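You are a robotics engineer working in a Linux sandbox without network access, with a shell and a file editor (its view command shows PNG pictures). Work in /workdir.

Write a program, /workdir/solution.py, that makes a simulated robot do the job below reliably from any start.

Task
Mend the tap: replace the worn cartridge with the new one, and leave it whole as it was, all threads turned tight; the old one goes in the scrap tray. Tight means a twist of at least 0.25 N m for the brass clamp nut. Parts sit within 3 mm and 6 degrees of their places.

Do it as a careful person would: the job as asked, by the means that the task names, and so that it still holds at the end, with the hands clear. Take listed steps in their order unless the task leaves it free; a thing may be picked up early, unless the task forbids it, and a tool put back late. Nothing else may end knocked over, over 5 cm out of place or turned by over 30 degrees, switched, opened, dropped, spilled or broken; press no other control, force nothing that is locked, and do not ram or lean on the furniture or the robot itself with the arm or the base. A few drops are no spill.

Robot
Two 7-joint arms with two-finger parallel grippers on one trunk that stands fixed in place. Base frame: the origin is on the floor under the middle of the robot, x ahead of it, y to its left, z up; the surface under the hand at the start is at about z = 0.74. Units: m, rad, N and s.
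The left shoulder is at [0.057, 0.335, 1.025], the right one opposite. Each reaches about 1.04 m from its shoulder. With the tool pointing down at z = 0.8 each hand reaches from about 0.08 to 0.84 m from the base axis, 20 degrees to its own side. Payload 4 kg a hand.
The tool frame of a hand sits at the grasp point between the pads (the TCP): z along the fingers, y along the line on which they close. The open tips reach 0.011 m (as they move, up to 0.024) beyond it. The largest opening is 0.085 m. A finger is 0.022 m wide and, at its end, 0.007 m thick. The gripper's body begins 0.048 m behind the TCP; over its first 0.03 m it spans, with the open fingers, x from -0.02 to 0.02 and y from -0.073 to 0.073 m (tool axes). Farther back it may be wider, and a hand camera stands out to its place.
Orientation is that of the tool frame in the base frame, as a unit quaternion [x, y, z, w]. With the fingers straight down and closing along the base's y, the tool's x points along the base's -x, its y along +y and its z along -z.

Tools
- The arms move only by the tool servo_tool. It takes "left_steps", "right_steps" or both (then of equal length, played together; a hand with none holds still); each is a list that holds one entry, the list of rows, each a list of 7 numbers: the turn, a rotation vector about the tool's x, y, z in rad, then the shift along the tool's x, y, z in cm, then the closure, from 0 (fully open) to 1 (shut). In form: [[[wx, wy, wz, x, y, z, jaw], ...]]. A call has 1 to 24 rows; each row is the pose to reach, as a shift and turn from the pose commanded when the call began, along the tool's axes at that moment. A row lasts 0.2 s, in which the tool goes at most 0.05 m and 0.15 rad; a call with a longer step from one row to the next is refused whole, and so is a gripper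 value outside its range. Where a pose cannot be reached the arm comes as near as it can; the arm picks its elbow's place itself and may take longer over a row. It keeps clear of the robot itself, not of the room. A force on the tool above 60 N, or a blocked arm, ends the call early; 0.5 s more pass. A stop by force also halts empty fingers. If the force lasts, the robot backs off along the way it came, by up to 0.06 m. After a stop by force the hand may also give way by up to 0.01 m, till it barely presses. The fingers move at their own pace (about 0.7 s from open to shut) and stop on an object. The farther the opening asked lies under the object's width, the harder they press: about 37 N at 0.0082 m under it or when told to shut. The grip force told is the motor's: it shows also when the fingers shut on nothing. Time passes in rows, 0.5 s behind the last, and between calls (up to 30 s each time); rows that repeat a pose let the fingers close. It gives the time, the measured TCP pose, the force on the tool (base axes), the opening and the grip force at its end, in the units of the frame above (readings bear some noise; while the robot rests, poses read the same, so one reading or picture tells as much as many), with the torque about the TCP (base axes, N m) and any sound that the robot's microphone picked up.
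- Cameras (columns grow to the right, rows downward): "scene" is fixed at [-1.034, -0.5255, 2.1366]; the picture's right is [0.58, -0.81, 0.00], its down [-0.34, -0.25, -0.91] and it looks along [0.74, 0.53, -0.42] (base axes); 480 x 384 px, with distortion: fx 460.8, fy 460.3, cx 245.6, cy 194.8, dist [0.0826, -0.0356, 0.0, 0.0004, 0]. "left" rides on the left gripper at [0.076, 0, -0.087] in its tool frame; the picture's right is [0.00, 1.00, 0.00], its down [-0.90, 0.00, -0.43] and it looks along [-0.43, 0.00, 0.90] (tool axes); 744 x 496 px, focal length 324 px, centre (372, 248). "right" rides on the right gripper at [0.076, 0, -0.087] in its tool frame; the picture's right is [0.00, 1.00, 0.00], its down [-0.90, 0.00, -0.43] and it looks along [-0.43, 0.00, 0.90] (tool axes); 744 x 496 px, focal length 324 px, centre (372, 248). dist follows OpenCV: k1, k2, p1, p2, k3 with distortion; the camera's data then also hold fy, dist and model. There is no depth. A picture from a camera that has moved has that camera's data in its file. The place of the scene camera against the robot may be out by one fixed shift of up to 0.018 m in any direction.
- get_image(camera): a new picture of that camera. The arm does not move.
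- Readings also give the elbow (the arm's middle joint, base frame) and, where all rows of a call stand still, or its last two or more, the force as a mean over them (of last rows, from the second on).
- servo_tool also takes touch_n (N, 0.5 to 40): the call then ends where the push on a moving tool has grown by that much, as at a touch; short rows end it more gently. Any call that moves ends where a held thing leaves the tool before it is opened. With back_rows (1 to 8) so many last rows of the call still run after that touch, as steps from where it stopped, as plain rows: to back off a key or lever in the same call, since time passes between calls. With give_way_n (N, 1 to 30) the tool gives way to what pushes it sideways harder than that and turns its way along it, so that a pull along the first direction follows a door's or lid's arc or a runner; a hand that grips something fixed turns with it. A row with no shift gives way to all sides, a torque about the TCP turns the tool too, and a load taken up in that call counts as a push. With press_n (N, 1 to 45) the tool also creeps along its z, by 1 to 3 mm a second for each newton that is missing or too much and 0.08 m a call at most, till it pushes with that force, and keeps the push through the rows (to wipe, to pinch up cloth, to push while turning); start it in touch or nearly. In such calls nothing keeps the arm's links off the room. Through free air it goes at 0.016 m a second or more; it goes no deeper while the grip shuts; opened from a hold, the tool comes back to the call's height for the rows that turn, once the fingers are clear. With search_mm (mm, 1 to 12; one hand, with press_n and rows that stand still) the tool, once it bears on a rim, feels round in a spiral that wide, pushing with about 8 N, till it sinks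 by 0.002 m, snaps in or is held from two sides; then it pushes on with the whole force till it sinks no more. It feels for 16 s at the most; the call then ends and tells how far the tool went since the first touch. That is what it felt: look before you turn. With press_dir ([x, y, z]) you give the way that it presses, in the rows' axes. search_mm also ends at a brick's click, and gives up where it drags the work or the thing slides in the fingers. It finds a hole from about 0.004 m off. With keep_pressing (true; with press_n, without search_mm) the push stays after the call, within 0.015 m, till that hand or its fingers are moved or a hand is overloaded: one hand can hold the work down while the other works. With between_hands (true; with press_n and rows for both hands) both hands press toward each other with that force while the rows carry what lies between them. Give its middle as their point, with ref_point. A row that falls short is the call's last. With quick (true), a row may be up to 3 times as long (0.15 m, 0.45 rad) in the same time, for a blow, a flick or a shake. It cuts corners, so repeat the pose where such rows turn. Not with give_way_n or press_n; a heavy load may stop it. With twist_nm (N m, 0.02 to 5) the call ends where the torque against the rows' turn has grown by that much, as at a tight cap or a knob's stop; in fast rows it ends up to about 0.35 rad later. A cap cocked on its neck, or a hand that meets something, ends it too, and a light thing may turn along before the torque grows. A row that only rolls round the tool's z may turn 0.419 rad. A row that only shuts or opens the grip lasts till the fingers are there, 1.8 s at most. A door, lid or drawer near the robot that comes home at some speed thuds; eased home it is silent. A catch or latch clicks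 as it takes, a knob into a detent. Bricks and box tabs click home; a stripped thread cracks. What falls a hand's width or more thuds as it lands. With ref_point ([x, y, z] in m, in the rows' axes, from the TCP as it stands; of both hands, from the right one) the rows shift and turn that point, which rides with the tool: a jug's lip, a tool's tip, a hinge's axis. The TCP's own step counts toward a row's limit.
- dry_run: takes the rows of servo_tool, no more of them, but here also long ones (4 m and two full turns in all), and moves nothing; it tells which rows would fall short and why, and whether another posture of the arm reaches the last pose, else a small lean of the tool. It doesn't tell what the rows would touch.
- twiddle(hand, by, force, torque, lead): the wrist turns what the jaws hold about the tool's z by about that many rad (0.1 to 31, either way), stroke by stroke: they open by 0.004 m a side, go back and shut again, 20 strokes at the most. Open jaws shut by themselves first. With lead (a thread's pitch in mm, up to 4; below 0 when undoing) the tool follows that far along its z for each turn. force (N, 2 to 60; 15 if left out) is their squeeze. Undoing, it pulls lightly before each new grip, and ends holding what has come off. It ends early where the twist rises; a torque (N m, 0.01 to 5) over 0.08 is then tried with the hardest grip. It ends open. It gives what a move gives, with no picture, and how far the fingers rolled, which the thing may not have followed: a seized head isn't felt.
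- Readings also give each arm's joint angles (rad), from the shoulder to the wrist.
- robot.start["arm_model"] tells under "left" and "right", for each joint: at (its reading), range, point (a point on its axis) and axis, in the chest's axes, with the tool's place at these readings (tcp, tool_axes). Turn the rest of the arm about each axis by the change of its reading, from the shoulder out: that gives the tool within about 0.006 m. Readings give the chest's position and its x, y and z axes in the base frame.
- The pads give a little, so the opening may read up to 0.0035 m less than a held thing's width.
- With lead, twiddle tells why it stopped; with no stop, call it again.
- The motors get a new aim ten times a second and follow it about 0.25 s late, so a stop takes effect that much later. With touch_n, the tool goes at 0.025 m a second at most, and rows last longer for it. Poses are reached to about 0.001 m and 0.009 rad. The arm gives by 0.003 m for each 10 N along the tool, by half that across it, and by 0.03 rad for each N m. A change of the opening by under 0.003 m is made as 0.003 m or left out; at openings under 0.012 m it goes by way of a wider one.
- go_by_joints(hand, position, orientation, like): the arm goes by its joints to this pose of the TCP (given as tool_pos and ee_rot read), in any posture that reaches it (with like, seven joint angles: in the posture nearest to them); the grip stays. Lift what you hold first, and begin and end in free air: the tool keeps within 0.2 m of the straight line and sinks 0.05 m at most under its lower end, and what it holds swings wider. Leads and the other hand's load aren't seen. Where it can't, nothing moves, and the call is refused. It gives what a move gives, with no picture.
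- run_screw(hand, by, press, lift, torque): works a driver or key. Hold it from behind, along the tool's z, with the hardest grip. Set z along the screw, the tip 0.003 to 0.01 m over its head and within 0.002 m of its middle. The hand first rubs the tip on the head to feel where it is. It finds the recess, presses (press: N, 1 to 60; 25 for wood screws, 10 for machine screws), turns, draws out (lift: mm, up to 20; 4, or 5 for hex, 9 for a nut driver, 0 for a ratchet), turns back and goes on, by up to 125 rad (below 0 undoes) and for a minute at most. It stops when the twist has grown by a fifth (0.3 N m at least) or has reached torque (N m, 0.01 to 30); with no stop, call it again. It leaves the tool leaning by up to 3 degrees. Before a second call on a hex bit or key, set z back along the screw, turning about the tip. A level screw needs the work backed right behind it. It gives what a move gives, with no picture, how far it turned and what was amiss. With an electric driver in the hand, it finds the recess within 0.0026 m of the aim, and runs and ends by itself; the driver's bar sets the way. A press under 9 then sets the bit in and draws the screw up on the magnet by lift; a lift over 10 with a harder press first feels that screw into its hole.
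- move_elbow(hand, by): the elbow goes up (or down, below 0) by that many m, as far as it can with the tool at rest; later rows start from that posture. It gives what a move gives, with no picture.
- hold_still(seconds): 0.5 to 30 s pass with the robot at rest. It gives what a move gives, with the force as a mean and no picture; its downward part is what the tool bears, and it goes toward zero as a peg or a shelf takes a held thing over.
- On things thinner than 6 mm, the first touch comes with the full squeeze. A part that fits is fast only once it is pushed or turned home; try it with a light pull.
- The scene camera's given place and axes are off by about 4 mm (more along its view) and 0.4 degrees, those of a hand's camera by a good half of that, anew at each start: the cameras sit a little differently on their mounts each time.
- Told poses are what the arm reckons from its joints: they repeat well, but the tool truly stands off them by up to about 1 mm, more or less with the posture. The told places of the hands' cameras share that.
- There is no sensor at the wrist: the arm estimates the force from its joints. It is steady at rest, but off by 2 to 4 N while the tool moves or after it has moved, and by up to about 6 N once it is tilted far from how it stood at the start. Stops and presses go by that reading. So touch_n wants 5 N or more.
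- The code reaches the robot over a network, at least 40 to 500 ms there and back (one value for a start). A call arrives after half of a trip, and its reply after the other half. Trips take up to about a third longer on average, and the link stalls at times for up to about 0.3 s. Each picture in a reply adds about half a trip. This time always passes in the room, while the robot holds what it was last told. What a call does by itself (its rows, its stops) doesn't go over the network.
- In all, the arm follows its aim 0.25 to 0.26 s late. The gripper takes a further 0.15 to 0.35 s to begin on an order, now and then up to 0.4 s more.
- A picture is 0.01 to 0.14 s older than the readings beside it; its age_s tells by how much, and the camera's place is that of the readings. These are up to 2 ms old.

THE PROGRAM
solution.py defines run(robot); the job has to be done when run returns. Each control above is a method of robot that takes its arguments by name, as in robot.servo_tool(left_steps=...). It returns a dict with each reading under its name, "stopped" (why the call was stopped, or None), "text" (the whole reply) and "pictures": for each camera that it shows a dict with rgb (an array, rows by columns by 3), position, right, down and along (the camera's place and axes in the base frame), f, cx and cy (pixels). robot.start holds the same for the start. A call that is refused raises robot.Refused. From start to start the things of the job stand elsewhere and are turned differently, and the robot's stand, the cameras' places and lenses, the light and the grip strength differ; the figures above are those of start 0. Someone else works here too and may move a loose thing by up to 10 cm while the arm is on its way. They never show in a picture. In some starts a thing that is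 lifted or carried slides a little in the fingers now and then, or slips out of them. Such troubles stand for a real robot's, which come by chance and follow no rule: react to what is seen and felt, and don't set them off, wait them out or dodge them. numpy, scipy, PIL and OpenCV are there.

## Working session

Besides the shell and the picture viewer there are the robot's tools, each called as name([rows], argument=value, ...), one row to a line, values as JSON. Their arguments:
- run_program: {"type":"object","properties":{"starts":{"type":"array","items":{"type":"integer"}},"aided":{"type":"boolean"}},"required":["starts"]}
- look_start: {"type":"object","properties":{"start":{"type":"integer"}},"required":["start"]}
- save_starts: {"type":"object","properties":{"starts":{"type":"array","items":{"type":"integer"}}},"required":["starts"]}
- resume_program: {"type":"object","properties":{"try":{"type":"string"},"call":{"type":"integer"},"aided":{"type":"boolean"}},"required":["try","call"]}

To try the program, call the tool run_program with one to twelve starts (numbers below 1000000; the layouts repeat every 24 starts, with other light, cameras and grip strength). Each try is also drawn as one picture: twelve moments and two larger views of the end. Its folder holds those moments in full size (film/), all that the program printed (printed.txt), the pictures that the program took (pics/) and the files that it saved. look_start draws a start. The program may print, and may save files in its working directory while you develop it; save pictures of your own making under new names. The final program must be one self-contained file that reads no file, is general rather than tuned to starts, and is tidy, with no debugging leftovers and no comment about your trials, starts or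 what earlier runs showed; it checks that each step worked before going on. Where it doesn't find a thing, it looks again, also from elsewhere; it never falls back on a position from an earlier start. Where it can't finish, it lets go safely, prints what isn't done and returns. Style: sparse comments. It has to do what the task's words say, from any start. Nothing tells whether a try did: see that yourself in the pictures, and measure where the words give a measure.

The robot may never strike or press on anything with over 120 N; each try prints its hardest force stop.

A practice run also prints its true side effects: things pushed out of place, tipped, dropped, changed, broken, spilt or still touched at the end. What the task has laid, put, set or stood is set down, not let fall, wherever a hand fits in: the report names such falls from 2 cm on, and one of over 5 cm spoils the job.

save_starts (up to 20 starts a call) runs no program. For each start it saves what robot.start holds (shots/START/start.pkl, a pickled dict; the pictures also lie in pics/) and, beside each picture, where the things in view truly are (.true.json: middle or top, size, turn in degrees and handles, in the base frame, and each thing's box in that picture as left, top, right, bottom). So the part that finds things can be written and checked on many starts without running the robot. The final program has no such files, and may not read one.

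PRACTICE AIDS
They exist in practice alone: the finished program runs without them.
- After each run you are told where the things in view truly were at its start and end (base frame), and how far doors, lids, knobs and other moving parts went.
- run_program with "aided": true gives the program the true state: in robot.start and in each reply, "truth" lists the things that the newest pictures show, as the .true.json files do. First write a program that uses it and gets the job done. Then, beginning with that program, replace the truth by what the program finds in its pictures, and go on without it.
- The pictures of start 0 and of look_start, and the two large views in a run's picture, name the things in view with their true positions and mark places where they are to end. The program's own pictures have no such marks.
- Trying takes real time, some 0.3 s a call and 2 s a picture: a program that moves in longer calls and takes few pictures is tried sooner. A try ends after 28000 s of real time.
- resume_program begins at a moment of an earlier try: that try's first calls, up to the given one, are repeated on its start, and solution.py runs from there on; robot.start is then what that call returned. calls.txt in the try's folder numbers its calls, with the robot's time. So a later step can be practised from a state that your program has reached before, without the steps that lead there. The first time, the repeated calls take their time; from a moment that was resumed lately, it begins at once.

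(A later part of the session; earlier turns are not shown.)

```bash
cd /workdir && cat src/2_arm.py && sed -n 1,330p src/4_job.py
```

```text
class Link:
    """The robot together with its newest readings."""

    def __init__(self, robot):
        self.robot = robot
        self.reading = robot.start

    def call(self, tool, **arguments):
        self.reading = getattr(self.robot, tool)(**arguments)
        return self.reading


class Arm:
    """Moves one hand through poses (position, facing, lean) given in the base frame."""

    def __init__(self, link, side):
        self.link, self.side = link, side
        model = link.reading["arm_model"][side]
        self.shoulder = np.add(model["point"][1], link.reading["chest position"])
        self.command = (self.pos, self.rot)
        self.aim, self.lean = self.pos, 0.0
        self.opening = FULL_OPENING
        self.loaded = None
        self.camera_error = np.zeros(3)
        self.sounds = ""

        self.roll_sign = np.sign(np.dot(model["axis"][6], self.rot.apply(UP)))
        x, y, _ = self.rot.apply([1, 0, 0])
        unwound = self.azimuth(self.pos) - self.wrist_roll
        self.facing = unwound + wrap(np.arctan2(y, x) - unwound)

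    def read(self, name):
        return np.array(self.link.reading[f"{self.side}_{name}"])

    @property
    def pos(self):
        return self.read("tool_pos")

    @property
    def rot(self):
        return Rotation.from_quat(self.read("ee_rot"))

    @property
    def height(self):
        return self.pos[2] - TABLE

    @property
    def width(self):
        return float(self.read("width"))

    @property
    def push(self):
        return self.read("wrist_force")[2]

    @property
    def twist(self):
        return self.read("ft_torque")[2]

    @property
    def wrist_roll(self):
        return self.read("joint angles")[6] * self.roll_sign

    @property
    def wrist_flipped(self):
        return self.read("joint angles")[5] < 0

    def azimuth(self, point):
        return np.arctan2(point[1] - self.shoulder[1], point[0] - self.shoulder[0])

    def roll(self, point, facing):
        """How far the wrist is turned from the middle of its range."""
        return wrap(facing - self.azimuth(point))

    def spare_reach(self, point, facing=0.0, lean=0.0):
        wrist = point - WRIST_TO_TCP * frame(facing, lean).apply(UP)
        return ARM_LENGTH - np.linalg.norm(wrist - self.shoulder, axis=-1)

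    def play(self, poses, **options):
        """Runs through the poses and returns why the hand stopped early, or None."""
        while poses:
            chunk = poses[:20]
            origin, inverse = self.command[0], self.command[1].inv()
            rows = [[*(inverse * frame(facing, lean)).as_rotvec(), *inverse.apply(pos - origin) * 100,
                     1 - self.opening / FULL_OPENING] for pos, facing, lean in chunk]
            reply = self.link.call("servo_tool", **{f"{self.side}_steps": [np.array(rows).tolist()]}, **options)
            self.sounds += " ".join(line for line in reply["text"].splitlines() if line.startswith("heard"))
            stop = reply["stopped"] or ("out of reach" if "out of reach" in reply["text"] else None)
            if not stop:
                self.aim, self.facing, self.lean = chunk[-1]
                self.command = (self.aim, frame(self.facing, self.lean))
                poses = poses[20:]
                continue
            reached = self.adopt_measured_pose(chunk)
            # Finger tips that come off a surface can be mistaken for a grip that is lost.
            if self.loaded or "held thing" not in stop:
                return stop
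            poses = self.path(*poses[reached]) + poses[reached + 1:]
        return None

    def adopt_measured_pose(self, poses):
        """Carries on from where the hand really is; returns the index of the nearest pose."""
        nearest = int(np.argmin([np.linalg.norm(pos - self.pos) + 0.1 * (frame(*turn).inv() * self.rot).magnitude()
                                 for pos, *turn in poses]))
        _, facing, self.lean = poses[nearest]
        x, y, _ = self.rot.apply([1, 0, 0])
        self.aim, self.facing = self.pos, facing + wrap(np.arctan2(y, x) - facing)
        self.command = (self.pos, self.rot)
        return nearest

    def path(self, pos=None, facing=None, lean=None, step=0.04, turn=0.13):
        pos = self.aim if pos is None else pos
        facing = self.facing if facing is None else facing
        lean = self.lean if lean is None else lean
        count = max(np.linalg.norm(pos - self.aim) / step,
                    np.hypot(facing - self.facing, lean - self.lean) / turn, 1)
        return [(self.aim + share * (pos - self.aim), self.facing + share * (facing - self.facing),
                 self.lean + share * (lean - self.lean))
                for share in np.linspace(0, 1, int(np.ceil(count)) + 1)[1:]]

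    def move(self, pos=None, facing=None, lean=None, step=0.04, turn=0.13, rest=0, **options):
        poses = self.path(pos, facing, lean, step, turn)
        return self.play(poses + poses[-1:] * rest, **options)

    def trust_measurement(self, share):
        """In free air the measured pose tells what the arm is really being told."""
        pos, rot = self.command
        self.command = (pos + share * (self.pos - pos),
                        rot * Rotation.from_rotvec(share * (rot.inv() * self.rot).as_rotvec()))

    def settle(self):
        for _ in range(2):
            tilt = (self.rot.inv() * frame(self.facing, self.lean)).magnitude()
            if np.linalg.norm((self.pos - self.aim)[:2]) < 0.0009 and tilt < 0.01:
                break
            self.trust_measurement(0.5)
            self.move()

    def set_opening(self, opening):
        if opening != self.opening:
            self.opening = opening
            self.move()

    def keep_elbow_up(self):
        if self.elbow_lean() > 0.33:
            self.link.call("move_elbow", hand=self.side, by=0.3)
            self.trust_measurement(0.5)

    def elbow_lean(self):
        """Sine of the angle by which the elbow has swung out of the upright plane."""
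        wrist = self.pos - WRIST_TO_TCP * self.rot.apply(UP) - self.shoulder
        normal = np.cross(wrist, self.read("elbow") - self.shoulder)
        return abs(normal[2]) / np.linalg.norm(normal)

    def ease_wrist(self):
        if abs(self.wrist_roll) > 2.8:
            self.move(facing=self.facing + np.copysign(0.3, self.wrist_roll))

    def unwind(self, pos, facing, lean):
        """Goes to a pose in free air with the elbow up and all joints far from their limits."""
        swing = self.azimuth(pos) * -np.sign(self.shoulder[1])
        self.link.call("go_by_joints", hand=self.side, position=pos.tolist(),
                       orientation=frame(facing, lean).as_quat().tolist(), like=[swing, 0.1, 0, 1.4, 0, 1.3, 0])
        self.adopt_measured_pose([(pos, facing, lean)])

    def look(self):
        picture = self.link.robot.get_image(camera=self.side)["pictures"][self.side]
        return View(picture, -self.rot.apply(self.camera_error))




class Handler:
    """Finds, carries and sets down the loose things, with one hand at a time."""

    def __init__(self, robot):
        self.link = Link(robot)
        self.arms = [Arm(self.link, side) for side in ("left", "right")]
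        self.scene = Scene()
        self.grasp = None

    @property
    def held(self):
        return self.arm.loaded

    def holding(self):
        return self.arm.read("grasp_force") > 8 and self.arm.width > 0.004

    def expect_no_stop(self, stop):
        if self.held and not self.holding():
            part, self.arm.loaded = self.held, None
            part.place, part.xy = "unknown", self.arm.pos[:2]
            raise Failure(f"the {part.name} left the fingers")
        if stop:
            raise Failure(stop)

    def outline(self, facing, lean):
        """The hand and what it holds, as offsets from the TCP."""
        points = frame(facing, lean).apply(hand_points(self.arm.opening))
        if self.held:
            part, foot = self.held, -self.grasp.rise - 0.008
            rim = [np.append(part.radius * heading(a), foot) for a in np.arange(8) * np.pi / 4]
            if part is self.scene.lever:
                rim += [np.append(r * heading(facing + part.yaw - part.facing), foot + 0.01) for r in (0.04, 0.07, 0.1)]
            points = np.vstack([points, rim])
        return points

    def clear_height(self, pos, facing, lean, floor=0.015):
        """The lowest height of the TCP at which the hand passes over everything at this place."""
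        offsets = self.outline(facing, lean)
        points = pos + offsets
        lowest = np.full(len(points), TABLE + floor)
        for block in self.scene.blocks():
            near = block.distance(points) < 0.025
            lowest[near] = np.maximum(lowest, block.height(points, 0.02) + 0.008)[near]
        return (lowest - offsets[:, 2]).max()

    def route(self, pos, facing, lean):
        """Poses that lead up, over whatever is in the way and down to the given one."""
        arm = self.arm
        facing = arm.azimuth(pos) + arm.roll(pos, facing)
        floor = 0.08 if np.linalg.norm((pos - arm.aim)[:2]) > 0.03 else 0.015
        across = [(arm.aim, arm.facing, arm.lean)] + arm.path(pos, facing, lean, step=0.03, turn=0.12)
        heights = np.array([max(pose[0][2], self.clear_height(*pose, floor)) for pose in across])
        heights = np.minimum(np.maximum.accumulate(heights), np.maximum.accumulate(heights[::-1])[::-1])
        for k in range(1, len(heights)):
            heights[k] = max(heights[k], heights[k - 1] - 0.03)
            heights[-k - 1] = max(heights[-k - 1], heights[-k] - 0.03)
        across = [(np.append(p[:2], z), f, l) for (p, f, l), z in zip(across, heights)]
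        rise = [(p, *across[0][1:]) for p in steps_between(arm.aim, across[0][0])]
        sink = [(p, facing, lean) for p in steps_between(across[-1][0], pos)]
        return rise + across[1:] + sink

    def travel(self, pos, facing, lean=0.0):
        arm = self.arm
        stop = arm.play(self.route(pos, facing, lean))
        if arm.wrist_flipped and not self.held and (stop or not lean):
            self.untangle()
            stop = arm.play(self.route(pos, facing, lean))
        self.expect_no_stop(stop)
        arm.trust_measurement(0.3)
        arm.keep_elbow_up()

    def overview(self):
        self.arm.unwind(at([0.55, np.copysign(0.2, self.arm.shoulder[1])], 0.46), 0.0, 0.44)

    def untangle(self):
        """A leaning hand can leave the wrist flipped over; it is turned back high above the table."""
        arm = self.arm
        arm.ease_wrist()
        high = at([0.45, np.copysign(0.3, arm.shoulder[1])], 0.46)
        self.expect_no_stop(arm.play(self.route(high, arm.azimuth(high) + np.sign(arm.wrist_roll), 0.0)))
        self.overview()

    def withdraw(self):
        if self.held:
            raise Failure(f"the {self.held.name} is still in the hand")
        self.arm.opening = FULL_OPENING
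        self.travel(at([0.38, np.copysign(0.42, self.arm.shoulder[1])], 0.42), 0.0)

    def use(self, arm):
        if arm is not self.arm:
            self.withdraw()
            self.arm = arm

    def lower_to(self, pos, touch=6):
        """Goes straight down and tells whether something was touched on the way."""
        arm = self.arm
        stop = arm.move(pos, step=0.02, touch_n=touch)
        touched = bool(stop) and "force on the tool changed" in stop
        self.expect_no_stop(None if touched else stop)
        if touched:
            arm.aim = np.append(pos[:2], arm.pos[2])
            arm.command = (arm.aim, frame(arm.facing, arm.lean))
        return touched

    def lift(self, distance, step=0.02):
        self.expect_no_stop(self.arm.move(self.arm.aim + distance * UP, step=step))

    def lookouts(self, near, height):
        """Pictures from above: first round `near`, then all over the table."""
        arms = sorted(self.arms, key=lambda arm: arm is not self.arm)
        places = [(self.arm, near + shift) for shift in ((0, 0), (0, 0.14), (0, -0.14), (-0.14, 0))] * (near is not None)
        places += [(arm, np.array([x, y * np.sign(arm.shoulder[1])]))
                   for arm in arms[:1 if self.held else 2] for x, y in ((0.66, 0.08), (0.66, 0.36), (0.46, 0.36), (0.46, 0.08))]
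        for arm, xy in places:
            self.use(arm)
            if not self.held:
                arm.opening = FULL_OPENING
            facing = arm.azimuth(xy)
            pos = at(xy, height)
            pos[2] = max(pos[2], self.clear_height(pos, facing, 0.44))
            if 0.01 < arm.spare_reach(pos, facing, 0.44) and np.linalg.norm(xy - arm.shoulder[:2]) > 0.33:
                self.travel(pos, facing, 0.44)
                yield arm.look()

    def search(self, part, views, foot=0.0, height=0.3):
        """Finds a thing in these pictures or else from other places."""
        if not self.scene.sight(part, views, foot):
            near = np.array([0.55, 0.0]) if part.xy is None else part.xy
            if not any(self.scene.sight(part, [view], foot) for view in self.lookouts(near, height)):
                raise Failure(f"the {part.name} is not to be seen")

    def grasp_pos(self, xy, foot, grasp, facing, lean):
        """Where the TCP goes; leaning pads keep their lowest corner as high as upright ones."""
        rise = grasp.rise + 0.011 * np.sin(lean) - tip_length(grasp.width) * (1 - np.cos(lean))
        return at(xy - 0.01 * np.sin(lean) * heading(facing), foot + rise)

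    def hover_rise(self, part, grasp):
        return max(part.height + 0.035 - grasp.rise, 0.03)

    def foot_of(self, part):
        return TRAY_FLOOR * self.scene.in_tray(part.xy)

    def facings(self, arm, part, grasp):
        """The ways in which the hand may be turned to take a part, the best first."""
        if part is self.scene.lever:
            turns = [part.yaw + end + turn for end in (0, np.pi) for turn in (0, 0.35, -0.35, 0.7, -0.7)]
            return sorted(turns, key=lambda facing: abs(np.sin(facing - part.yaw)))
        turns = part.yaw + np.arange(4) * np.pi / 2 if grasp is STEM else arm.azimuth(part.xy) + np.arange(-5, 6) * 0.4
        return sorted(turns, key=lambda facing: abs(arm.roll(part.xy, facing)))

    def plan_grasp(self, arm, part, grasp, leans=(0.0,), suits=lambda facing: True):
        """The best facing and lean for taking a part off the table, or None."""
        options, blocks = [], self.scene.blocks([part])
        for lean in leans:
            for rank, facing in enumerate(filter(suits, self.facings(arm, part, grasp))):
                pos = self.grasp_pos(part.xy, self.foot_of(part), grasp, facing, lean)
                if abs(arm.roll(pos, facing)) < 2.4 and arm.spare_reach(pos + 0.08 * UP, facing, lean) > 0.01:
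                    points = pos + frame(facing, lean).apply(hand_points(grasp.opening))
                    points = np.vstack([points, points + 0.02 * UP, points + 0.04 * UP])
                    room = min(block.gap(points).min() for block in blocks)
                    if room > 0.003:
                        options.append((min(room, 0.015) - 0.0001 * rank - 0.02 * lean, facing, lean))
        return max(options)[1:] if options else None

    def close_on(self, part, grasp):
        arm = self.arm
        soft = part is self.scene.ring
        if soft:
            arm.set_opening(grasp.width + 0.002)
        arm.set_opening(max(grasp.width - (0.009 if soft else 0.014), 0.0))
        if not self.holding():
            arm.move(rest=3)
        width = arm.width
        if not self.holding() or abs(width - grasp.width) > 0.0035:
            arm.set_opening(grasp.opening)
            raise Failure(f"the fingers closed to {width * 1000:.0f} mm, not on the {part.name}")
        arm.loaded, self.grasp, part.facing = part, grasp, arm.facing

    def let_go(self):
        self.arm.loaded = None
        self.arm.set_opening(self.grasp.opening)

    def pick(self, arm, part, grasp, facing, lean):
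        """Takes a part off the table, unless a close look shows that it needs another plan."""
        self.use(arm)
        arm.opening, foot = grasp.opening, self.foot_of(part)
        self.travel(self.grasp_pos(part.xy, foot, grasp, facing, lean) + self.hover_rise(part, grasp) * UP, facing, lean)
        pose, score = part.shape.fit(arm.look(), [*part.xy, part.yaw], foot, 0.012, 0.8)
        if score < GOOD_MATCH:
            part.place = "unknown"
            raise Failure(f"the {part.name} is not where it was")
        turned = wrap(pose[2] - part.yaw, np.pi / 2 if grasp is STEM else 2 * np.pi)
        turned *= grasp is STEM or part is self.scene.lever
        part.xy, part.yaw = pose[:2], pose[2]
        if abs(turned) > 0.2:
            return
        facing = arm.facing + turned
        pos = self.grasp_pos(part.xy, foot, grasp, facing, lean)
        arm.move(np.append(pos[:2], arm.aim[2]), facing)
        arm.settle()
        if part is self.scene.ring:
            self.lower_to(pos - 0.006 * UP)
        elif self.lower_to(pos, touch=8):
            raise Failure(f"the fingers came down on something beside the {part.name}")
        self.close_on(part, grasp)
        part.place = "hand"
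        self.lift(0.025)

    def look_down_on(self, xy, facing, lean):
        """Brings the held part to where it doesn't hide a place, and looks what has changed there."""
        pos = self.grasp_pos(xy - 0.13 * np.sin(lean) * heading(facing), 0.125, self.grasp, facing, lean)
        pos[2] = max(pos[2], self.clear_height(pos, facing, lean))
        self.travel(pos, facing, lean)
        self.scene.watch(self.arm.look())

    def set_down(self, xy, facing, lean, floor=0.0):
        arm, part = self.arm, self.held
        pos = self.grasp_pos(xy, floor, self.grasp, facing, lean)
        self.travel(pos + 0.04 * UP, facing, lean)
        self.lower_to(pos - 0.015 * UP)
        if arm.pos[2] - pos[2] > 0.02:
            raise Failure(f"something is in the way of the {part.name}")
        part.xy, part.place = xy, "table"
        part.yaw += arm.facing - part.facing
        self.let_go()
        self.lift(self.hover_rise(part, self.grasp))

    def park(self, near, receiver):
        """Sets the held part down on a free place from which `receiver` can take it."""
        arm, part, scene = self.arm, self.held, self.scene
        facing = arm.azimuth(near)
        tail = facing + part.yaw - part.facing if part is scene.lever else None
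        for _ in range(4):
            spot = scene.free_spot([(arm, facing, arm.lean), (receiver, 0.0, 0.0)], near, tail)
            self.look_down_on(spot, facing, arm.lean)
            if scene.room(spot) > 0.05:
                return self.set_down(spot, facing, arm.lean)
        raise Failure(f"there is no place for the {part.name}")

    def shift(self, part, receiver):
        """Moves a part that `receiver` can't take as it stands to a place where it can."""
        grasp = BARREL if part in (self.scene.new, self.scene.worn) else part.grasp
        for arm in sorted(self.arms, key=lambda arm: arm is not receiver):
            plan = self.plan_grasp(arm, part, grasp, LEANS[:1 if part is self.scene.ring else None])
            if plan:
                self.pick(arm, part, grasp, *plan)
                return self.held and self.park(part.xy, receiver)
        raise Failure(f"the {part.name} is out of reach")

    def fetch(self, arm, part, lean=0.0, suits=lambda facing: True):
        for _ in range(5):
            plan = self.plan_grasp(arm, part, part.grasp, (lean,), suits)
            if plan:
                self.pick(arm, part, part.grasp, *plan)
            else:
                self.shift(part, arm)
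            if self.held:
                return
        raise Failure(f"the {part.name} can't be gripped")


class Job(Handler):
    """The work at the tap. Every step starts from the state that it finds, so it can be tried again."""

    def __init__(self, robot):
        super().__init__(robot)
        self.start_views = [View(robot.start["pictures"][arm.side]) for arm in self.arms]
        self.worker = self.tap_facing = None
        self.tap_rise = 0.0

    def survey(self):
        scene, views = self.scene, list(self.start_views)
        for self.arm in self.arms:
            self.arm.move(at(self.arm.aim, 0.46))
            self.overview()
            views.append(self.arm.look())
        scene.table = TableMap(views)
        scene.leaflet = scene.table.find_leaflet(views)
        scene.tap_xy = None
        self.search(scene.lever, views, scene.lever.seat, 0.46)
        scene.tap_xy, scene.tap_yaw = scene.lever.xy, scene.lever.yaw
        self.worker = max(self.arms, key=lambda arm: arm.spare_reach(self.on_tap(0.2)))
        for self.arm in sorted(self.arms, key=lambda arm: arm is self.worker):
            if self.arm is not self.worker:
                self.withdraw()
        for part in (scene.tray, scene.new):
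            self.search(part, views)
            part.place = "table"

    def measure_tap(self):
        """Views from three sides tell the tap's axis apart from the error in the camera's place."""
        scene, lever, arm = self.scene, self.scene.lever, self.worker
        self.use(arm)
        arm.camera_error, rows, seen = np.zeros(3), [], []
        for turn in (-1.5, 1.5, 0.0):
            azimuth = arm.azimuth(scene.tap_xy)
            self.tap_facing = azimuth + wrap(scene.tap_yaw - azimuth, np.pi)
            view = self.look_at_tap(azimuth + turn if turn else self.tap_facing)
            pose, score = lever.shape.fit(view, [*scene.tap_xy, scene.tap_yaw], lever.seat, 0.012, 0.6)
            if score < GOOD_MATCH:
                raise Failure("the lever is not to be seen on the tap")
            scene.tap_xy, scene.tap_yaw = pose[:2], pose[2]
            rows.append(np.hstack([np.eye(2), arm.rot.as_matrix()[:2, :2]]))
            seen.append(pose[:2])
        solution, residual = np.linalg.lstsq(np.vstack(rows), np.hstack(seen), rcond=None)[:2]
        if residual[0] > 0.002 ** 2:
            raise Failure("the views of the tap don't agree")
        scene.tap_xy, arm.camera_error[:2] = solution[:2], solution[2:]
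        self.tap_facing += wrap(scene.tap_yaw - self.tap_facing, np.pi)
        lever.yaw = scene.tap_yaw

    def on_tap(self, height):
        return at(self.scene.tap_xy, height + self.tap_rise)

    def look_at_tap(self, facing):
        self.arm.opening = FULL_OPENING
        self.travel(self.on_tap(0.215), facing)
        return self.arm.look()

    def height_on_tap(self, part):
        """How high the part's foot is in the tap, going by a picture; None if it isn't there."""
        self.use(self.worker)
        view = self.look_at_tap(self.tap_facing)
        yaws = self.scene.tap_yaw + np.arange(0, part.shape.period + 0.01, 0.02)
        poses = np.column_stack([np.tile(self.scene.tap_xy, (len(yaws), 1)), yaws])
        feet = part.seat + np.arange(-0.004, 0.035, 0.0005)
        scores = np.array([part.shape.match(view, poses, foot) for foot in feet])
```

```bash
cd /workdir && sed -n 331,640p src/4_job.py && cat src/aid.py && cat exp.sh tr.sh sec.sh ed.py mont.py
```

```text
        row, column = np.unravel_index(scores.argmax(), scores.shape)
        if scores.max() < 0.8 * GOOD_MATCH:
            return None
        part.yaw = yaws[column]
        return feet[row]

    def locate(self, part):
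        """Finds a part that has been dropped or moved."""
        scene = self.scene
        if np.linalg.norm(part.xy - scene.tap_xy) < 0.04 and self.height_on_tap(part):
            part.place = "tap"
        else:
            self.search(part, [self.arm.look()])
            part.place = "tray" if part is scene.worn and scene.in_tray(part.xy) else "table"

    def recover(self):
        """Empties the hand safely, clears the work and finds what is missing."""
        arm = self.arm
        if self.held and self.held.place == "tap":
            self.let_go()
        if not self.held:
            arm.set_opening(max(arm.opening, self.grasp.opening if self.grasp else FULL_OPENING))
        arm.ease_wrist()
        if arm.height < 0.25:
            self.lift(0.05, step=0.01)
        if self.held:
            self.park(arm.pos[:2], arm)
        for part in self.scene.parts:
            if part.place == "unknown" and part.xy is not None:
                self.locate(part)

    def over_tap(self, facing, lean=0.0, opening=None):
        below = self.grasp.rise + 0.008 if self.held else tip_length(0.012)
        pos = self.on_tap(self.scene.tap_top() + below + 0.009)
        self.travel(pos - np.append(0.01 * np.sin(lean) * heading(facing), 0), facing, lean)
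        if opening is not None:
            self.arm.set_opening(opening)
        self.arm.settle()

    def grip_on_tap(self, part, facing, lean=0.0):
        foot = self.height_on_tap(part)
        if foot is None:
            part.place, part.xy = "unknown", self.scene.tap_xy
            raise Failure(f"the {part.name} is not to be seen on the tap")
        foot = part.seat if foot < part.seat + 0.002 else foot
        if part is self.scene.lever:
            askew = wrap(part.yaw - facing, np.pi)
            facing += askew - np.clip(askew, -0.3, 0.3)
        self.over_tap(facing, lean, part.grasp.opening)
        if self.lower_to(self.grasp_pos(self.scene.tap_xy, foot + self.tap_rise, part.grasp, facing, lean), touch=8):
            raise Failure(f"the fingers came down on the {part.name}")
        self.close_on(part, part.grasp)

    def draw_out(self, part):
        top = BODY_TOP if part in (self.scene.worn, self.scene.new) else STEM_TOP
        self.lift(top + part.grasp.rise + 0.02 - self.arm.height, step=0.008)
        if self.arm.push < -8:
            raise Failure(f"the {part.name} did not come off")
        part.place = "hand"

    def touch_top(self, part):
        """Rests the finger tips on a part in the tap and returns how far it stands above its seat."""
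        height, opening = part.ledge
        level = self.on_tap(part.seat + height + tip_length(opening))
        if self.arm.opening != opening:
            self.over_tap(self.tap_facing, opening=opening)
        if not self.lower_to(level - 0.004 * UP):
            raise Failure(f"the finger tips did not find the {part.name}")
        return self.arm.pos[2] - level[2]

    def feel_tap_height(self):
        self.tap_rise += self.touch_top(self.scene.worn)
        self.lift(0.015)

    def turn_nut(self, angle, bias):
        """Turns the gripped nut (counter-clockwise above 0) along its thread, pulling or pushing by `bias`."""
        arm = self.arm
        start, facing = arm.aim, arm.facing
        turns = np.linspace(0, angle, int(np.ceil(abs(angle) / 0.14)) + 1)[1:]
        self.expect_no_stop(arm.play([(start + (bias + THREAD_LEAD * t) * UP, facing + t, 0.0) for t in turns]))

    def regrip_nut(self, facing, angle_up):
        """Takes a new grip on the nut, which is turned up from its seat by this angle."""
        arm, nut = self.arm, self.scene.nut
        arm.move(np.append(arm.aim[:2], arm.pos[2]))
        arm.loaded = None
        arm.set_opening(0.06)
        arm.move(self.on_tap(nut.seat + THREAD_LEAD * np.clip(angle_up, 0, THREAD_ANGLE) + nut.grasp.rise))
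        arm.move(facing=facing, turn=0.3)
        arm.keep_elbow_up()
        self.close_on(nut, nut.grasp)

    def unscrew(self, start, stroke):
        arm = self.arm
        angle_up = (arm.aim[2] - self.on_tap(self.scene.nut.seat + self.grasp.rise)[2]) / THREAD_LEAD
        for count in range(1, 14):
            low = arm.pos[2]
            self.turn_nut(stroke, 0.003)
            if arm.pos[2] - low > THREAD_LEAD * stroke + 0.0013:
                self.lift(0.004, step=0.004)
                if arm.pos[2] - low > 0.005:
                    return
            self.regrip_nut(start, angle_up + stroke * count)
        raise Failure("the nut did not come loose")

    def pull_off(self, part):
        arm = self.worker
        azimuth = arm.azimuth(self.scene.tap_xy)
        if part is self.scene.nut:
            stroke = 2.75
            start = azimuth - stroke / 2
            self.grip_on_tap(part, start)
            self.unscrew(start, stroke)
        elif part is self.scene.ring:
            self.grip_on_tap(part, self.tap_facing)
        else:
            # Far out the shoulder has little pull to spare; a leaning hand and a low elbow relieve it.
            reach = np.linalg.norm(self.scene.tap_xy - arm.shoulder[:2])
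            self.grip_on_tap(part, azimuth, np.arcsin(np.clip((reach - 0.45) / WRIST_TO_TCP, 0, 0.68)))
            self.link.call("move_elbow", hand=arm.side, by=1.23 - arm.read("elbow")[2])
        self.draw_out(part)
        arm.keep_elbow_up()

    def take_off(self, part):
        if part.place == "tap":
            self.pull_off(part)
            self.park(self.scene.tap_xy, self.worker)

    def fetch(self, arm, part, lean=0.0, suits=lambda facing: True):
        self.take_off(part)
        super().fetch(arm, part, lean, suits)

    def reaches_tray(self, arm, lean):
        xy = self.scene.tray.xy
        return arm.spare_reach(at(xy, 0.2), arm.azimuth(xy), lean) > 0.015

    def scrap_worn(self):
        scene, worn, tray = self.scene, self.scene.worn, self.scene.tray
        if worn.place == "tray":
            return
        ways = [(arm, lean) for lean in LEANS for arm in self.arms if self.reaches_tray(arm, lean)]
        if not ways:
            raise Failure("the scrap tray is out of reach")
        if worn.place == "tap":
            self.pull_off(worn)
            if not self.reaches_tray(self.arm, self.arm.lean):
                self.park(tray.xy, ways[0][0])
        if worn.place == "table":
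            self.fetch(ways[0][0], worn, ways[0][1])
        carrier, lean = self.arm, self.arm.lean
        self.look_down_on(tray.xy, carrier.azimuth(tray.xy), lean)
        self.search(tray, [carrier.look()])
        self.set_down(tray.xy, carrier.azimuth(tray.xy), lean, TRAY_FLOOR)
        worn.place = "unknown"
        self.locate(worn)
        if worn.place != "tray":
            raise Failure("the worn cartridge is not in the tray")

    def slide_on(self, part, facing, free_to):
        """Lowers the held part onto the tap until it is within `free_to` of its seat."""
        arm = self.arm
        self.over_tap(facing)
        seated = self.on_tap(part.seat + self.grasp.rise)
        self.lower_to(seated - 0.006 * UP, touch=7)
        if arm.pos[2] - seated[2] > free_to:
            arm.play([(arm.aim, arm.facing, 0.0)] * 3, press_n=8, search_mm=5)
            self.expect_no_stop(None)
            print('searched', part.name, np.round((arm.pos - seated) * 1000, 1))
        if arm.pos[2] - seated[2] > free_to:
            raise Failure(f"the {part.name} stopped {(arm.pos[2] - seated[2]) * 1000:.0f} mm short of its seat")
        part.place = "tap"

    def release_on_tap(self):
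        self.arm.move(np.append(self.arm.aim[:2], self.arm.pos[2]))
        self.let_go()

    def press(self, limit):
        """Pushes down step by step until a snap is heard or the force reaches the limit."""
        arm = self.arm
        arm.sounds = ""
        for _ in range(14):
            if "snap" in arm.sounds or arm.push > limit:
                break
            arm.move(arm.aim - 0.004 * UP, step=0.002, rest=2)

    def expect_seated(self, part):
        self.arm.move(np.append(self.scene.tap_xy, self.arm.pos[2] + 0.008), step=0.01)
        excess = self.touch_top(part)
        print('seat', part.name, round(excess * 1000, 1))
        self.lift(0.01, step=0.01)
        if abs(excess) > 0.0018:
            raise Failure(f"the {part.name} is not on its seat")

    def press_home(self, part, force):
        """The pads would slip along a part, so it is pushed home with the finger tips."""
        self.release_on_tap()
        self.touch_top(part)
        self.press(force)
        self.expect_seated(part)

    def fit_cartridge(self):
        arm, new = self.worker, self.scene.new
        self.fetch(arm, new)
        # The slot in the foot runs along the stem's long side and has to meet the rib in the bore.
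        facing = self.tap_facing
        if arm.width > STEM.width:
            facing -= np.copysign(np.pi / 2, arm.roll(self.scene.tap_xy, facing))
        self.slide_on(new, facing, 0.028)
        self.press(24)
        self.press_home(new, 26)

    def fit_ring(self):
        ring = self.scene.ring
        self.fetch(self.worker, ring)
        self.slide_on(ring, self.tap_facing, 0.008)
        self.press_home(ring, 10)

    def tighten(self):
        """Turns on until the pads slip on the knurl; returns the twist that the nut then bears."""
        arm, twists = self.arm, []
        for _ in range(16):
            self.expect_no_stop(arm.move(facing=arm.facing - 0.1, rest=2))
            twists.append(arm.twist)
        self.release_on_tap()
        return np.mean(sorted(twists)[-3:]) - arm.twist

    def fit_nut(self):
        arm, nut, stroke = self.worker, self.scene.nut, 2.62
        self.fetch(arm, nut)
        start = arm.azimuth(self.scene.tap_xy) + stroke / 2
        self.slide_on(nut, start, THREAD_LEAD * THREAD_ANGLE + 0.005)
        for count in range(7):
            self.regrip_nut(start, THREAD_ANGLE - stroke * count)
            self.turn_nut(-stroke, -0.0005 if count else -0.002)
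        for _ in range(4):
            self.regrip_nut(start, 0.0)
            twist = self.tighten()
            if twist > 0.35:
                self.touch_top(nut)
                return self.expect_seated(nut)
        raise Failure("the nut did not get tight")

    def snap_home(self, part):
        self.press_home(part, 48)
        if "snap" not in self.arm.sounds:
            raise Failure(f"the {part.name} did not snap home")

    def fit_shroud(self):
        shroud = self.scene.shroud
        self.fetch(self.worker, shroud)
        self.slide_on(shroud, self.tap_facing, 0.008)
        self.snap_home(shroud)

    def fit_lever(self):
        scene, lever = self.scene, self.scene.lever
        self.fetch(self.worker, lever,
                   suits=lambda facing: abs(self.worker.roll(scene.tap_xy, facing + scene.tap_yaw - lever.yaw)) < 2.0)
        self.slide_on(lever, lever.facing + scene.tap_yaw - lever.yaw, 0.008)
        self.snap_home(lever)
        if self.height_on_tap(lever) is None or abs(wrap(lever.yaw - scene.tap_yaw)) > np.radians(5):
            raise Failure("the lever does not point along the spout")

    def steps(self):
        scene = self.scene
        return [("find the tap, the tray and the new cartridge", self.survey),
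                ("measure the tap", self.measure_tap),
                ("take off the lever", lambda: self.take_off(scene.lever)),
                ("feel the tap's height", self.feel_tap_height),
                ("take off the shroud", lambda: self.take_off(scene.shroud)),
                ("unscrew the nut", lambda: self.take_off(scene.nut)),
                ("take off the ring", lambda: self.take_off(scene.ring)),
                ("put the worn cartridge in the tray", self.scrap_worn),
                ("fit the new cartridge", self.fit_cartridge),
                ("fit the ring", self.fit_ring),
                ("screw on the nut and tighten it", self.fit_nut),
                ("fit the shroud", self.fit_shroud),
                ("fit the lever", self.fit_lever),
                ("withdraw the hand", self.withdraw)]

    def attempt(self, step, tries=6):
        """Returns what kept the step from working, or None."""
        for count in range(tries):
            try:
                if count:
                    self.recover()
                step()
                return None
            except (Failure, self.link.robot.Refused) as trouble:
                reason = str(trouble)
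                print('retry:', reason)
        return reason


def run(robot):
    job = Job(robot)
    steps = job.steps()
    for index, (name, step) in enumerate(steps):
        reason = job.attempt(step)
        if reason:
            print(f"Could not {name}: {reason}.")
            print("Not done: " + "; ".join(name for name, _ in steps[index:]) + ".")
            job.attempt(job.withdraw)
            return
    print("The cartridge is replaced and the tap is whole.")


# ---------------------------------------------------------------- dev only (logging; the logic never reads the truth)
import pickle, traceback, builtins
LOG = open('log.txt', 'w', buffering=1)
TRUTH = {}
NAMES = {'lever': 'tap lever', 'shroud': 'chrome shroud', 'nut': 'brass clamp nut', 'ring': 'ring', 'worn cartridge': 'worn cartridge', 'new cartridge': 'new cartridge', 'scrap tray': 'scrap tray'}
STATE = dict(n=0, job=None, step='')
def log(*a): builtins.print(*a, file=LOG)
def print(*a):
    log('!!', *a)
    if a[0] not in ('seat', 'searched'): builtins.print(STATE['step'][-14:] + ':', *a)
def take(reply):
    seen = {}
    for t in reply.get('truth') or []:
        if 'centre' in t:
            old = TRUTH.get(t['name']); job = STATE['job']
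            held = job and job.held and NAMES[job.held.name] or '-'
            if old and held not in t['name'] and 'button' not in t['name'] and (np.abs(np.subtract(old['centre'], t['centre'])).max() > 0.003 or abs(old['tilt'] - t['tilt']) > 3):
                log('   ** changed', tline(old), '->', tline(t))
            TRUTH[t['name']] = seen[t['name']] = t
    return seen
def tget(name):
    return next((t for k, t in TRUTH.items() if name in k), None)
def tline(t):
    return t and f"|{t['name'][-13:][:8]} {t['centre'][0]*1000:.0f} {t['centre'][1]*1000:.0f} z{t['foot_top_z'][0]*1000:.0f} y{t['yaw']:.0f} t{t['tilt']}"
_call = Link.call
def call(self, tool, **a):
    STATE['calls'] = STATE.get('calls', 0) + 1
    r = _call(self, tool, **a)
    seen = take(r)
    job = STATE['job']
    who = '/'.join(f.name for f in traceback.extract_stack()[-6:-1] if f.name not in ('play', 'move', '<lambda>', 'run', '_run', 'attempt'))
    h = job.arm.side
    ex = [l for l in r['text'].split('\n') if not l.startswith(('left_', 'right_', 'clock', 'chest', 'head', 'left joints', 'right joints', 'stopped in'))]
    held = job.held and next((t for k, t in seen.items() if NAMES[job.held.name] in k), None)
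    R = Rotation.from_quat(r[h + '_ee_rot']).apply([1, 0, 0])
    if held:
        Rt = Rotation.from_quat(r[h + '_ee_rot'])
        c = next((t for k, t in seen.items() if 'button' in k), held) if job.held.name == 'lever' else held
        rel = Rt.inv().apply(np.subtract(c['centre'], r[h + '_tool_pos'])) * 1000
        ry = wrap(held['yaw'] - np.degrees(np.arctan2(R[1], R[0])), 360)
        prev = STATE.get('rel')
        if prev is not None and prev[0] == held['name'] and (np.abs(prev[1] - rel).max() > 2.2 or abs(prev[2] - held['tilt']) > 2 or (abs(wrap(ry - prev[3], 360)) > 3 and 'tighten' not in who)):
            log('   ** slid', held['name'], np.round(prev[1], 1), prev[2], round(prev[3]), '->', np.round(rel, 1), held['tilt'], round(ry))
        STATE['rel'] = (held['name'], rel, held['tilt'], ry)
    elif not job.held: STATE['rel'] = None
    stop = (r['stopped'] or '').split('): ')[-1][:30].replace('the force on the tool changed ', 'TOUCH')
    ex = [l[:40] if 'reach' not in l else 'OOR' + l[l.find('('):][:60] for l in ex if tool != 'move_elbow' or 'reach' not in l]
    P = ' '.join(f'{v*1000:.1f}' for v in r[h+'_tool_pos']); F = ' '.join(f'{v:.0f}' for v in r[h+'_wrist_force'])
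    log(f"{r['clock']:.0f} {who[-24:]} {h[0]} {P} f{np.arctan2(R[1],R[0]):.3f} F {F} T{r[h+'_ft_torque'][2]} w{r[h+'_width']*1000:.1f} g{r[h+'_grasp_force']:.0f} e{job.arm.elbow_lean():.1f} j{r[h+'_joint angles'][4]:.1f},{r[h+'_joint angles'][5]:.1f},{r[h+'_joint angles'][6]:.1f}", stop, *ex, tline(held) or '')
    return r
Link.call = call
def look(self, note=None):
    STATE['calls'] = STATE.get('calls', 0) + 1
    r = self.link.robot.get_image(camera=self.side)
    seen = take(r)
    p = r['pictures'][self.side]
    job = STATE['job']
    who = traceback.extract_stack()[-2].name
    name = f"p{STATE['n']:02d}"; STATE['n'] += 1
    sc = job.scene
    meta = dict(pic={k: v for k, v in p.items() if k != 'rgb'}, truth=seen, pos=self.pos, quat=self.rot.as_quat(), side=self.side, step=STATE['step'], who=who, held=job.held and job.held.name, opening=self.opening, width=self.width, note=note,
                err=self.camera_error.copy(), tap=(sc.tap_xy, sc.tap_yaw, job.tap_rise), parts={q.name: (q.place, q.xy, q.yaw, q.facing) for q in sc.parts}, grasp=job.grasp and job.grasp.rise, lean=self.lean, facing=self.facing)
    pickle.dump(meta, open(name + '.pkl', 'wb')); cv2.imwrite(name + '.png', p['rgb'][..., ::-1])
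    log('   pic', name, who, note or '')
    return View(p, -self.rot.apply(self.camera_error))
Arm.look = look

_fit = Shape.fit
def fit(self, view, pose, foot, span, turn):
    r = _fit(self, view, pose, foot, span, turn)
    if span != 0.008:
        part = next(p for p in STATE['job'].scene.parts if p.shape is self)
        log('   fit', part.name, np.round(r[0][:2] * 1000, 1), round(np.degrees(r[0][2]) + 90, 1), f's{r[1]:.2f}', tline(tget('button' if part.name == 'lever' else NAMES[part.name])))
    return r
Shape.fit = fit
_find = Shape.find
def find(self, *a):
    r = _find(self, *a); STATE['best'] = max(STATE.get('best', 0), r[1]); return r
Shape.find = find
_sight = Scene.sight
def sight(self, part, views, *a, **k):
    old = part.xy; STATE['best'] = 0
    r = _sight(self, part, views, *a, **k)
    log('   sight', part.name, r, f"s{STATE['best']:.2f}", *([np.round(part.xy * 1000), 'JUMP' if old is not None and np.linalg.norm(old - part.xy) > 0.012 else ''] if r else []), tline(tget('button' if part.name == 'lever' else NAMES[part.name])))
    return r
Scene.sight = sight
_match = Shape.match
def match(self, view, poses, foot):
    r = _match(self, view, poses, foot); STATE['m'] = max(STATE.get('m', 0), r.max()); return r
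Shape.match = match
_height = Job.height_on_tap
def height(self, part):
    STATE['m'] = 0
    r = _height(self, part)
    log('   height', part.name, r and round((r - part.seat) * 1000, 1), f"s{STATE['m']:.2f}", round(np.degrees(part.yaw) + 90, 1), tline(tget(NAMES[part.name])))
    return r
Job.height_on_tap = height
_over = Job.over_tap
def over(self, *a, **k):
    _over(self, *a, **k)
    if self.held: self.arm.look('over')
Job.over_tap = over
RESUME = None
HOOK = {}
def save_state(job, index):
    robot, views, reading = job.link.robot, job.start_views, job.link.reading
    job.link.robot = job.start_views = job.link.reading = None
    def plain(o): return {k: v for k, v in vars(o).items() if k not in ('shape', 'shapes', 'grasp', 'link', 'loaded', 'ledge', 'falls')}
    sc = job.scene
    pickle.dump(dict(arms=[plain(a) for a in job.arms], arm=job.arms.index(job.arm), worker=job.arms.index(job.worker), parts=[plain(p) for p in sc.parts], table=vars(sc.table), leaflet=sc.leaflet and vars(sc.leaflet), tap=(sc.tap_xy, sc.tap_yaw, job.tap_facing, job.tap_rise), truth=TRUTH), open(f'state{index}.pkl', 'wb'))
    job.link.robot, job.start_views, job.link.reading = robot, views, reading
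def load_state(robot, blob):
    st = pickle.loads(blob); job = Job.__new__(Job); job.link = Link(robot); job.scene = sc = Scene(); job.grasp = None; job.start_views = []
    job.arms = [Arm.__new__(Arm) for a in st['arms']]
    for a, d in zip(job.arms, st['arms']): vars(a).update({'bank': 0.0, **d}); a.link = job.link; a.loaded = None
    job.arm, job.worker = job.arms[st['arm']], job.arms[st['worker']]
    for p, d in zip(sc.parts, st['parts']): vars(p).update({k: d[k] for k in ('place', 'xy', 'yaw', 'facing')})
    sc.table = TableMap.__new__(TableMap); vars(sc.table).update(st['table']); sc.leaflet = st['leaflet'] and Block(**st['leaflet'])
    sc.tap_xy, sc.tap_yaw, job.tap_facing, job.tap_rise = st['tap']; TRUTH.update(st['truth'])
    return job
_steps = Job.steps
def steps(self):
    STATE['job'] = self; take(self.link.robot.start)
    def named(index, name, step):
        def go():
            first = STATE['step'] != name
            STATE['step'] = name; log('==', name, 'state', index, 'call', STATE.get('calls', 0))
            if first and index > 1: save_state(self, index)
            if first and index in HOOK: HOOK[index](self)
            step()
            if 'measure' in name: log('   tap', np.round(self.scene.tap_xy * 1000, 1), np.degrees(self.scene.tap_yaw) + 90, np.round(self.arm.camera_error * 1000, 1))
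        return go
    return [(n, named(i, n, s)) for i, (n, s) in enumerate(_steps(self))]
Job.steps = steps
#!/bin/bash
# exp.sh run state script.py : build a resume experiment; script defines experiment(job)
./build.sh aid
python - "$@" <<'P'
import sys,zlib,re
run,idx,script=sys.argv[1:4]
blob=open(f'runs/{run}/state{idx}.pkl','rb').read()
open('solution.py','a').write(f"\nimport zlib\nBLOB={zlib.compress(blob)!r}\n"+open(script).read()+f"\ndef run(robot):\n    job=load_state(robot,zlib.decompress(BLOB)); STATE['job']=job; STATE['step']='exp'; experiment(job)\n")
print(next(l for l in open(f'runs/{run}/log.txt') if f'state {idx} ' in l))
P
#!/bin/bash
# tr.sh glob : troubles
for d in runs/$1; do echo "-- ${d#runs/}"; grep -E "\*\*|retry|JUMP|left the tool.*thud" $d/log.txt | uniq | sed -E 's/ e[0-9.]+ j[-0-9.,]+//; s/^ +//' | cut -c1-${2:-130} | head -${3:-14}; done
#!/bin/bash
# sec.sh run from to
awk -v a="$2" -v b="$3" '$0~"^== "b{if(p)exit} $0~"^== "a{p=1} p' runs/$1/log.txt | grep -v -E "sight .* s0.00|keep_elbow_up" | sed -E 's/ e[0-9.]+ j[-0-9.,]+//' | cut -c1-165
def sub(path, old, new, count=1):
    s=open(path).read()
    assert s.count(old)>=1, (path, old)
    open(path,'w').write(s.replace(old,new,count))
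A='src/2_arm.py'; J='src/4_job.py'; B='src/1_base.py'; D='src/aid.py'; S='src/3b_shapes.py'; Y='src/3c_eyes.py'; V='src/3a_view.py'
import sys,cv2,numpy as np
# usage: mont.py out cols scale x0,y0,x1,y1 files...
out,cols,sc,box=sys.argv[1],int(sys.argv[2]),float(sys.argv[3]),[int(v) for v in sys.argv[4].split(',')]
ims=[]
for f in sys.argv[5:]:
    i=cv2.imread(f)[box[1]:box[3],box[0]:box[2]]
    i=cv2.resize(i,None,fx=sc,fy=sc,interpolation=cv2.INTER_CUBIC if sc>1 else cv2.INTER_AREA)
    cv2.putText(i,'/'.join(f.split('/')[-2:])[:-4][-34:],(4,14),0,.45,(0,255,255),1); ims.append(i)
while len(ims)%cols: ims.append(np.zeros_like(ims[0]))
cv2.imwrite(out,np.vstack([np.hstack(ims[k:k+cols]) for k in range(0,len(ims),cols)]))
```

```bash
cd /workdir; cat dev.py data.py; ls runs | tail -30
```

```text
import glob
from data import *
exec(''.join(open(f).read() for f in sorted(glob.glob('src/[13]*.py'))))
import pickle, glob, cv2, numpy as np, os
def load(path):
    m = pickle.load(open(path, 'rb')); m['pic'] = dict(m['pic'], rgb=cv2.imread(path[:-4] + '.png')[..., ::-1].copy()); m['path'] = path[5:-4]
    return m
def metas(pattern='runs/*/p[0-9]*.pkl', keep=lambda m: True):
    for p in sorted(glob.glob(pattern)):
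        if keep(pickle.load(open(p, 'rb'))): yield load(p)
def truth(m, name): return next((t for k, t in m['truth'].items() if name in k), None)
def proj(p, P):
    d = np.asarray(P, float) - p['position']; z = d @ p['along']
    return np.stack([p['cx'] + p['f'] * (d @ p['right']) / z, p['cy'] + p['f'] * (d @ p['down']) / z], -1)
038_start0
038_start1
038_start2
038_start4
038_start5
038_start6
038_start7
038_start8
039_start10
039_start11
039_start12
039_start13
039_start14
039_start15
039_start16
039_start5
039_start6
039_start9
040_start12
041_start10
042_start9
043_start16
044_start17
044_start18
044_start19
044_start20
044_start21
044_start22
044_start23
044_start3
```

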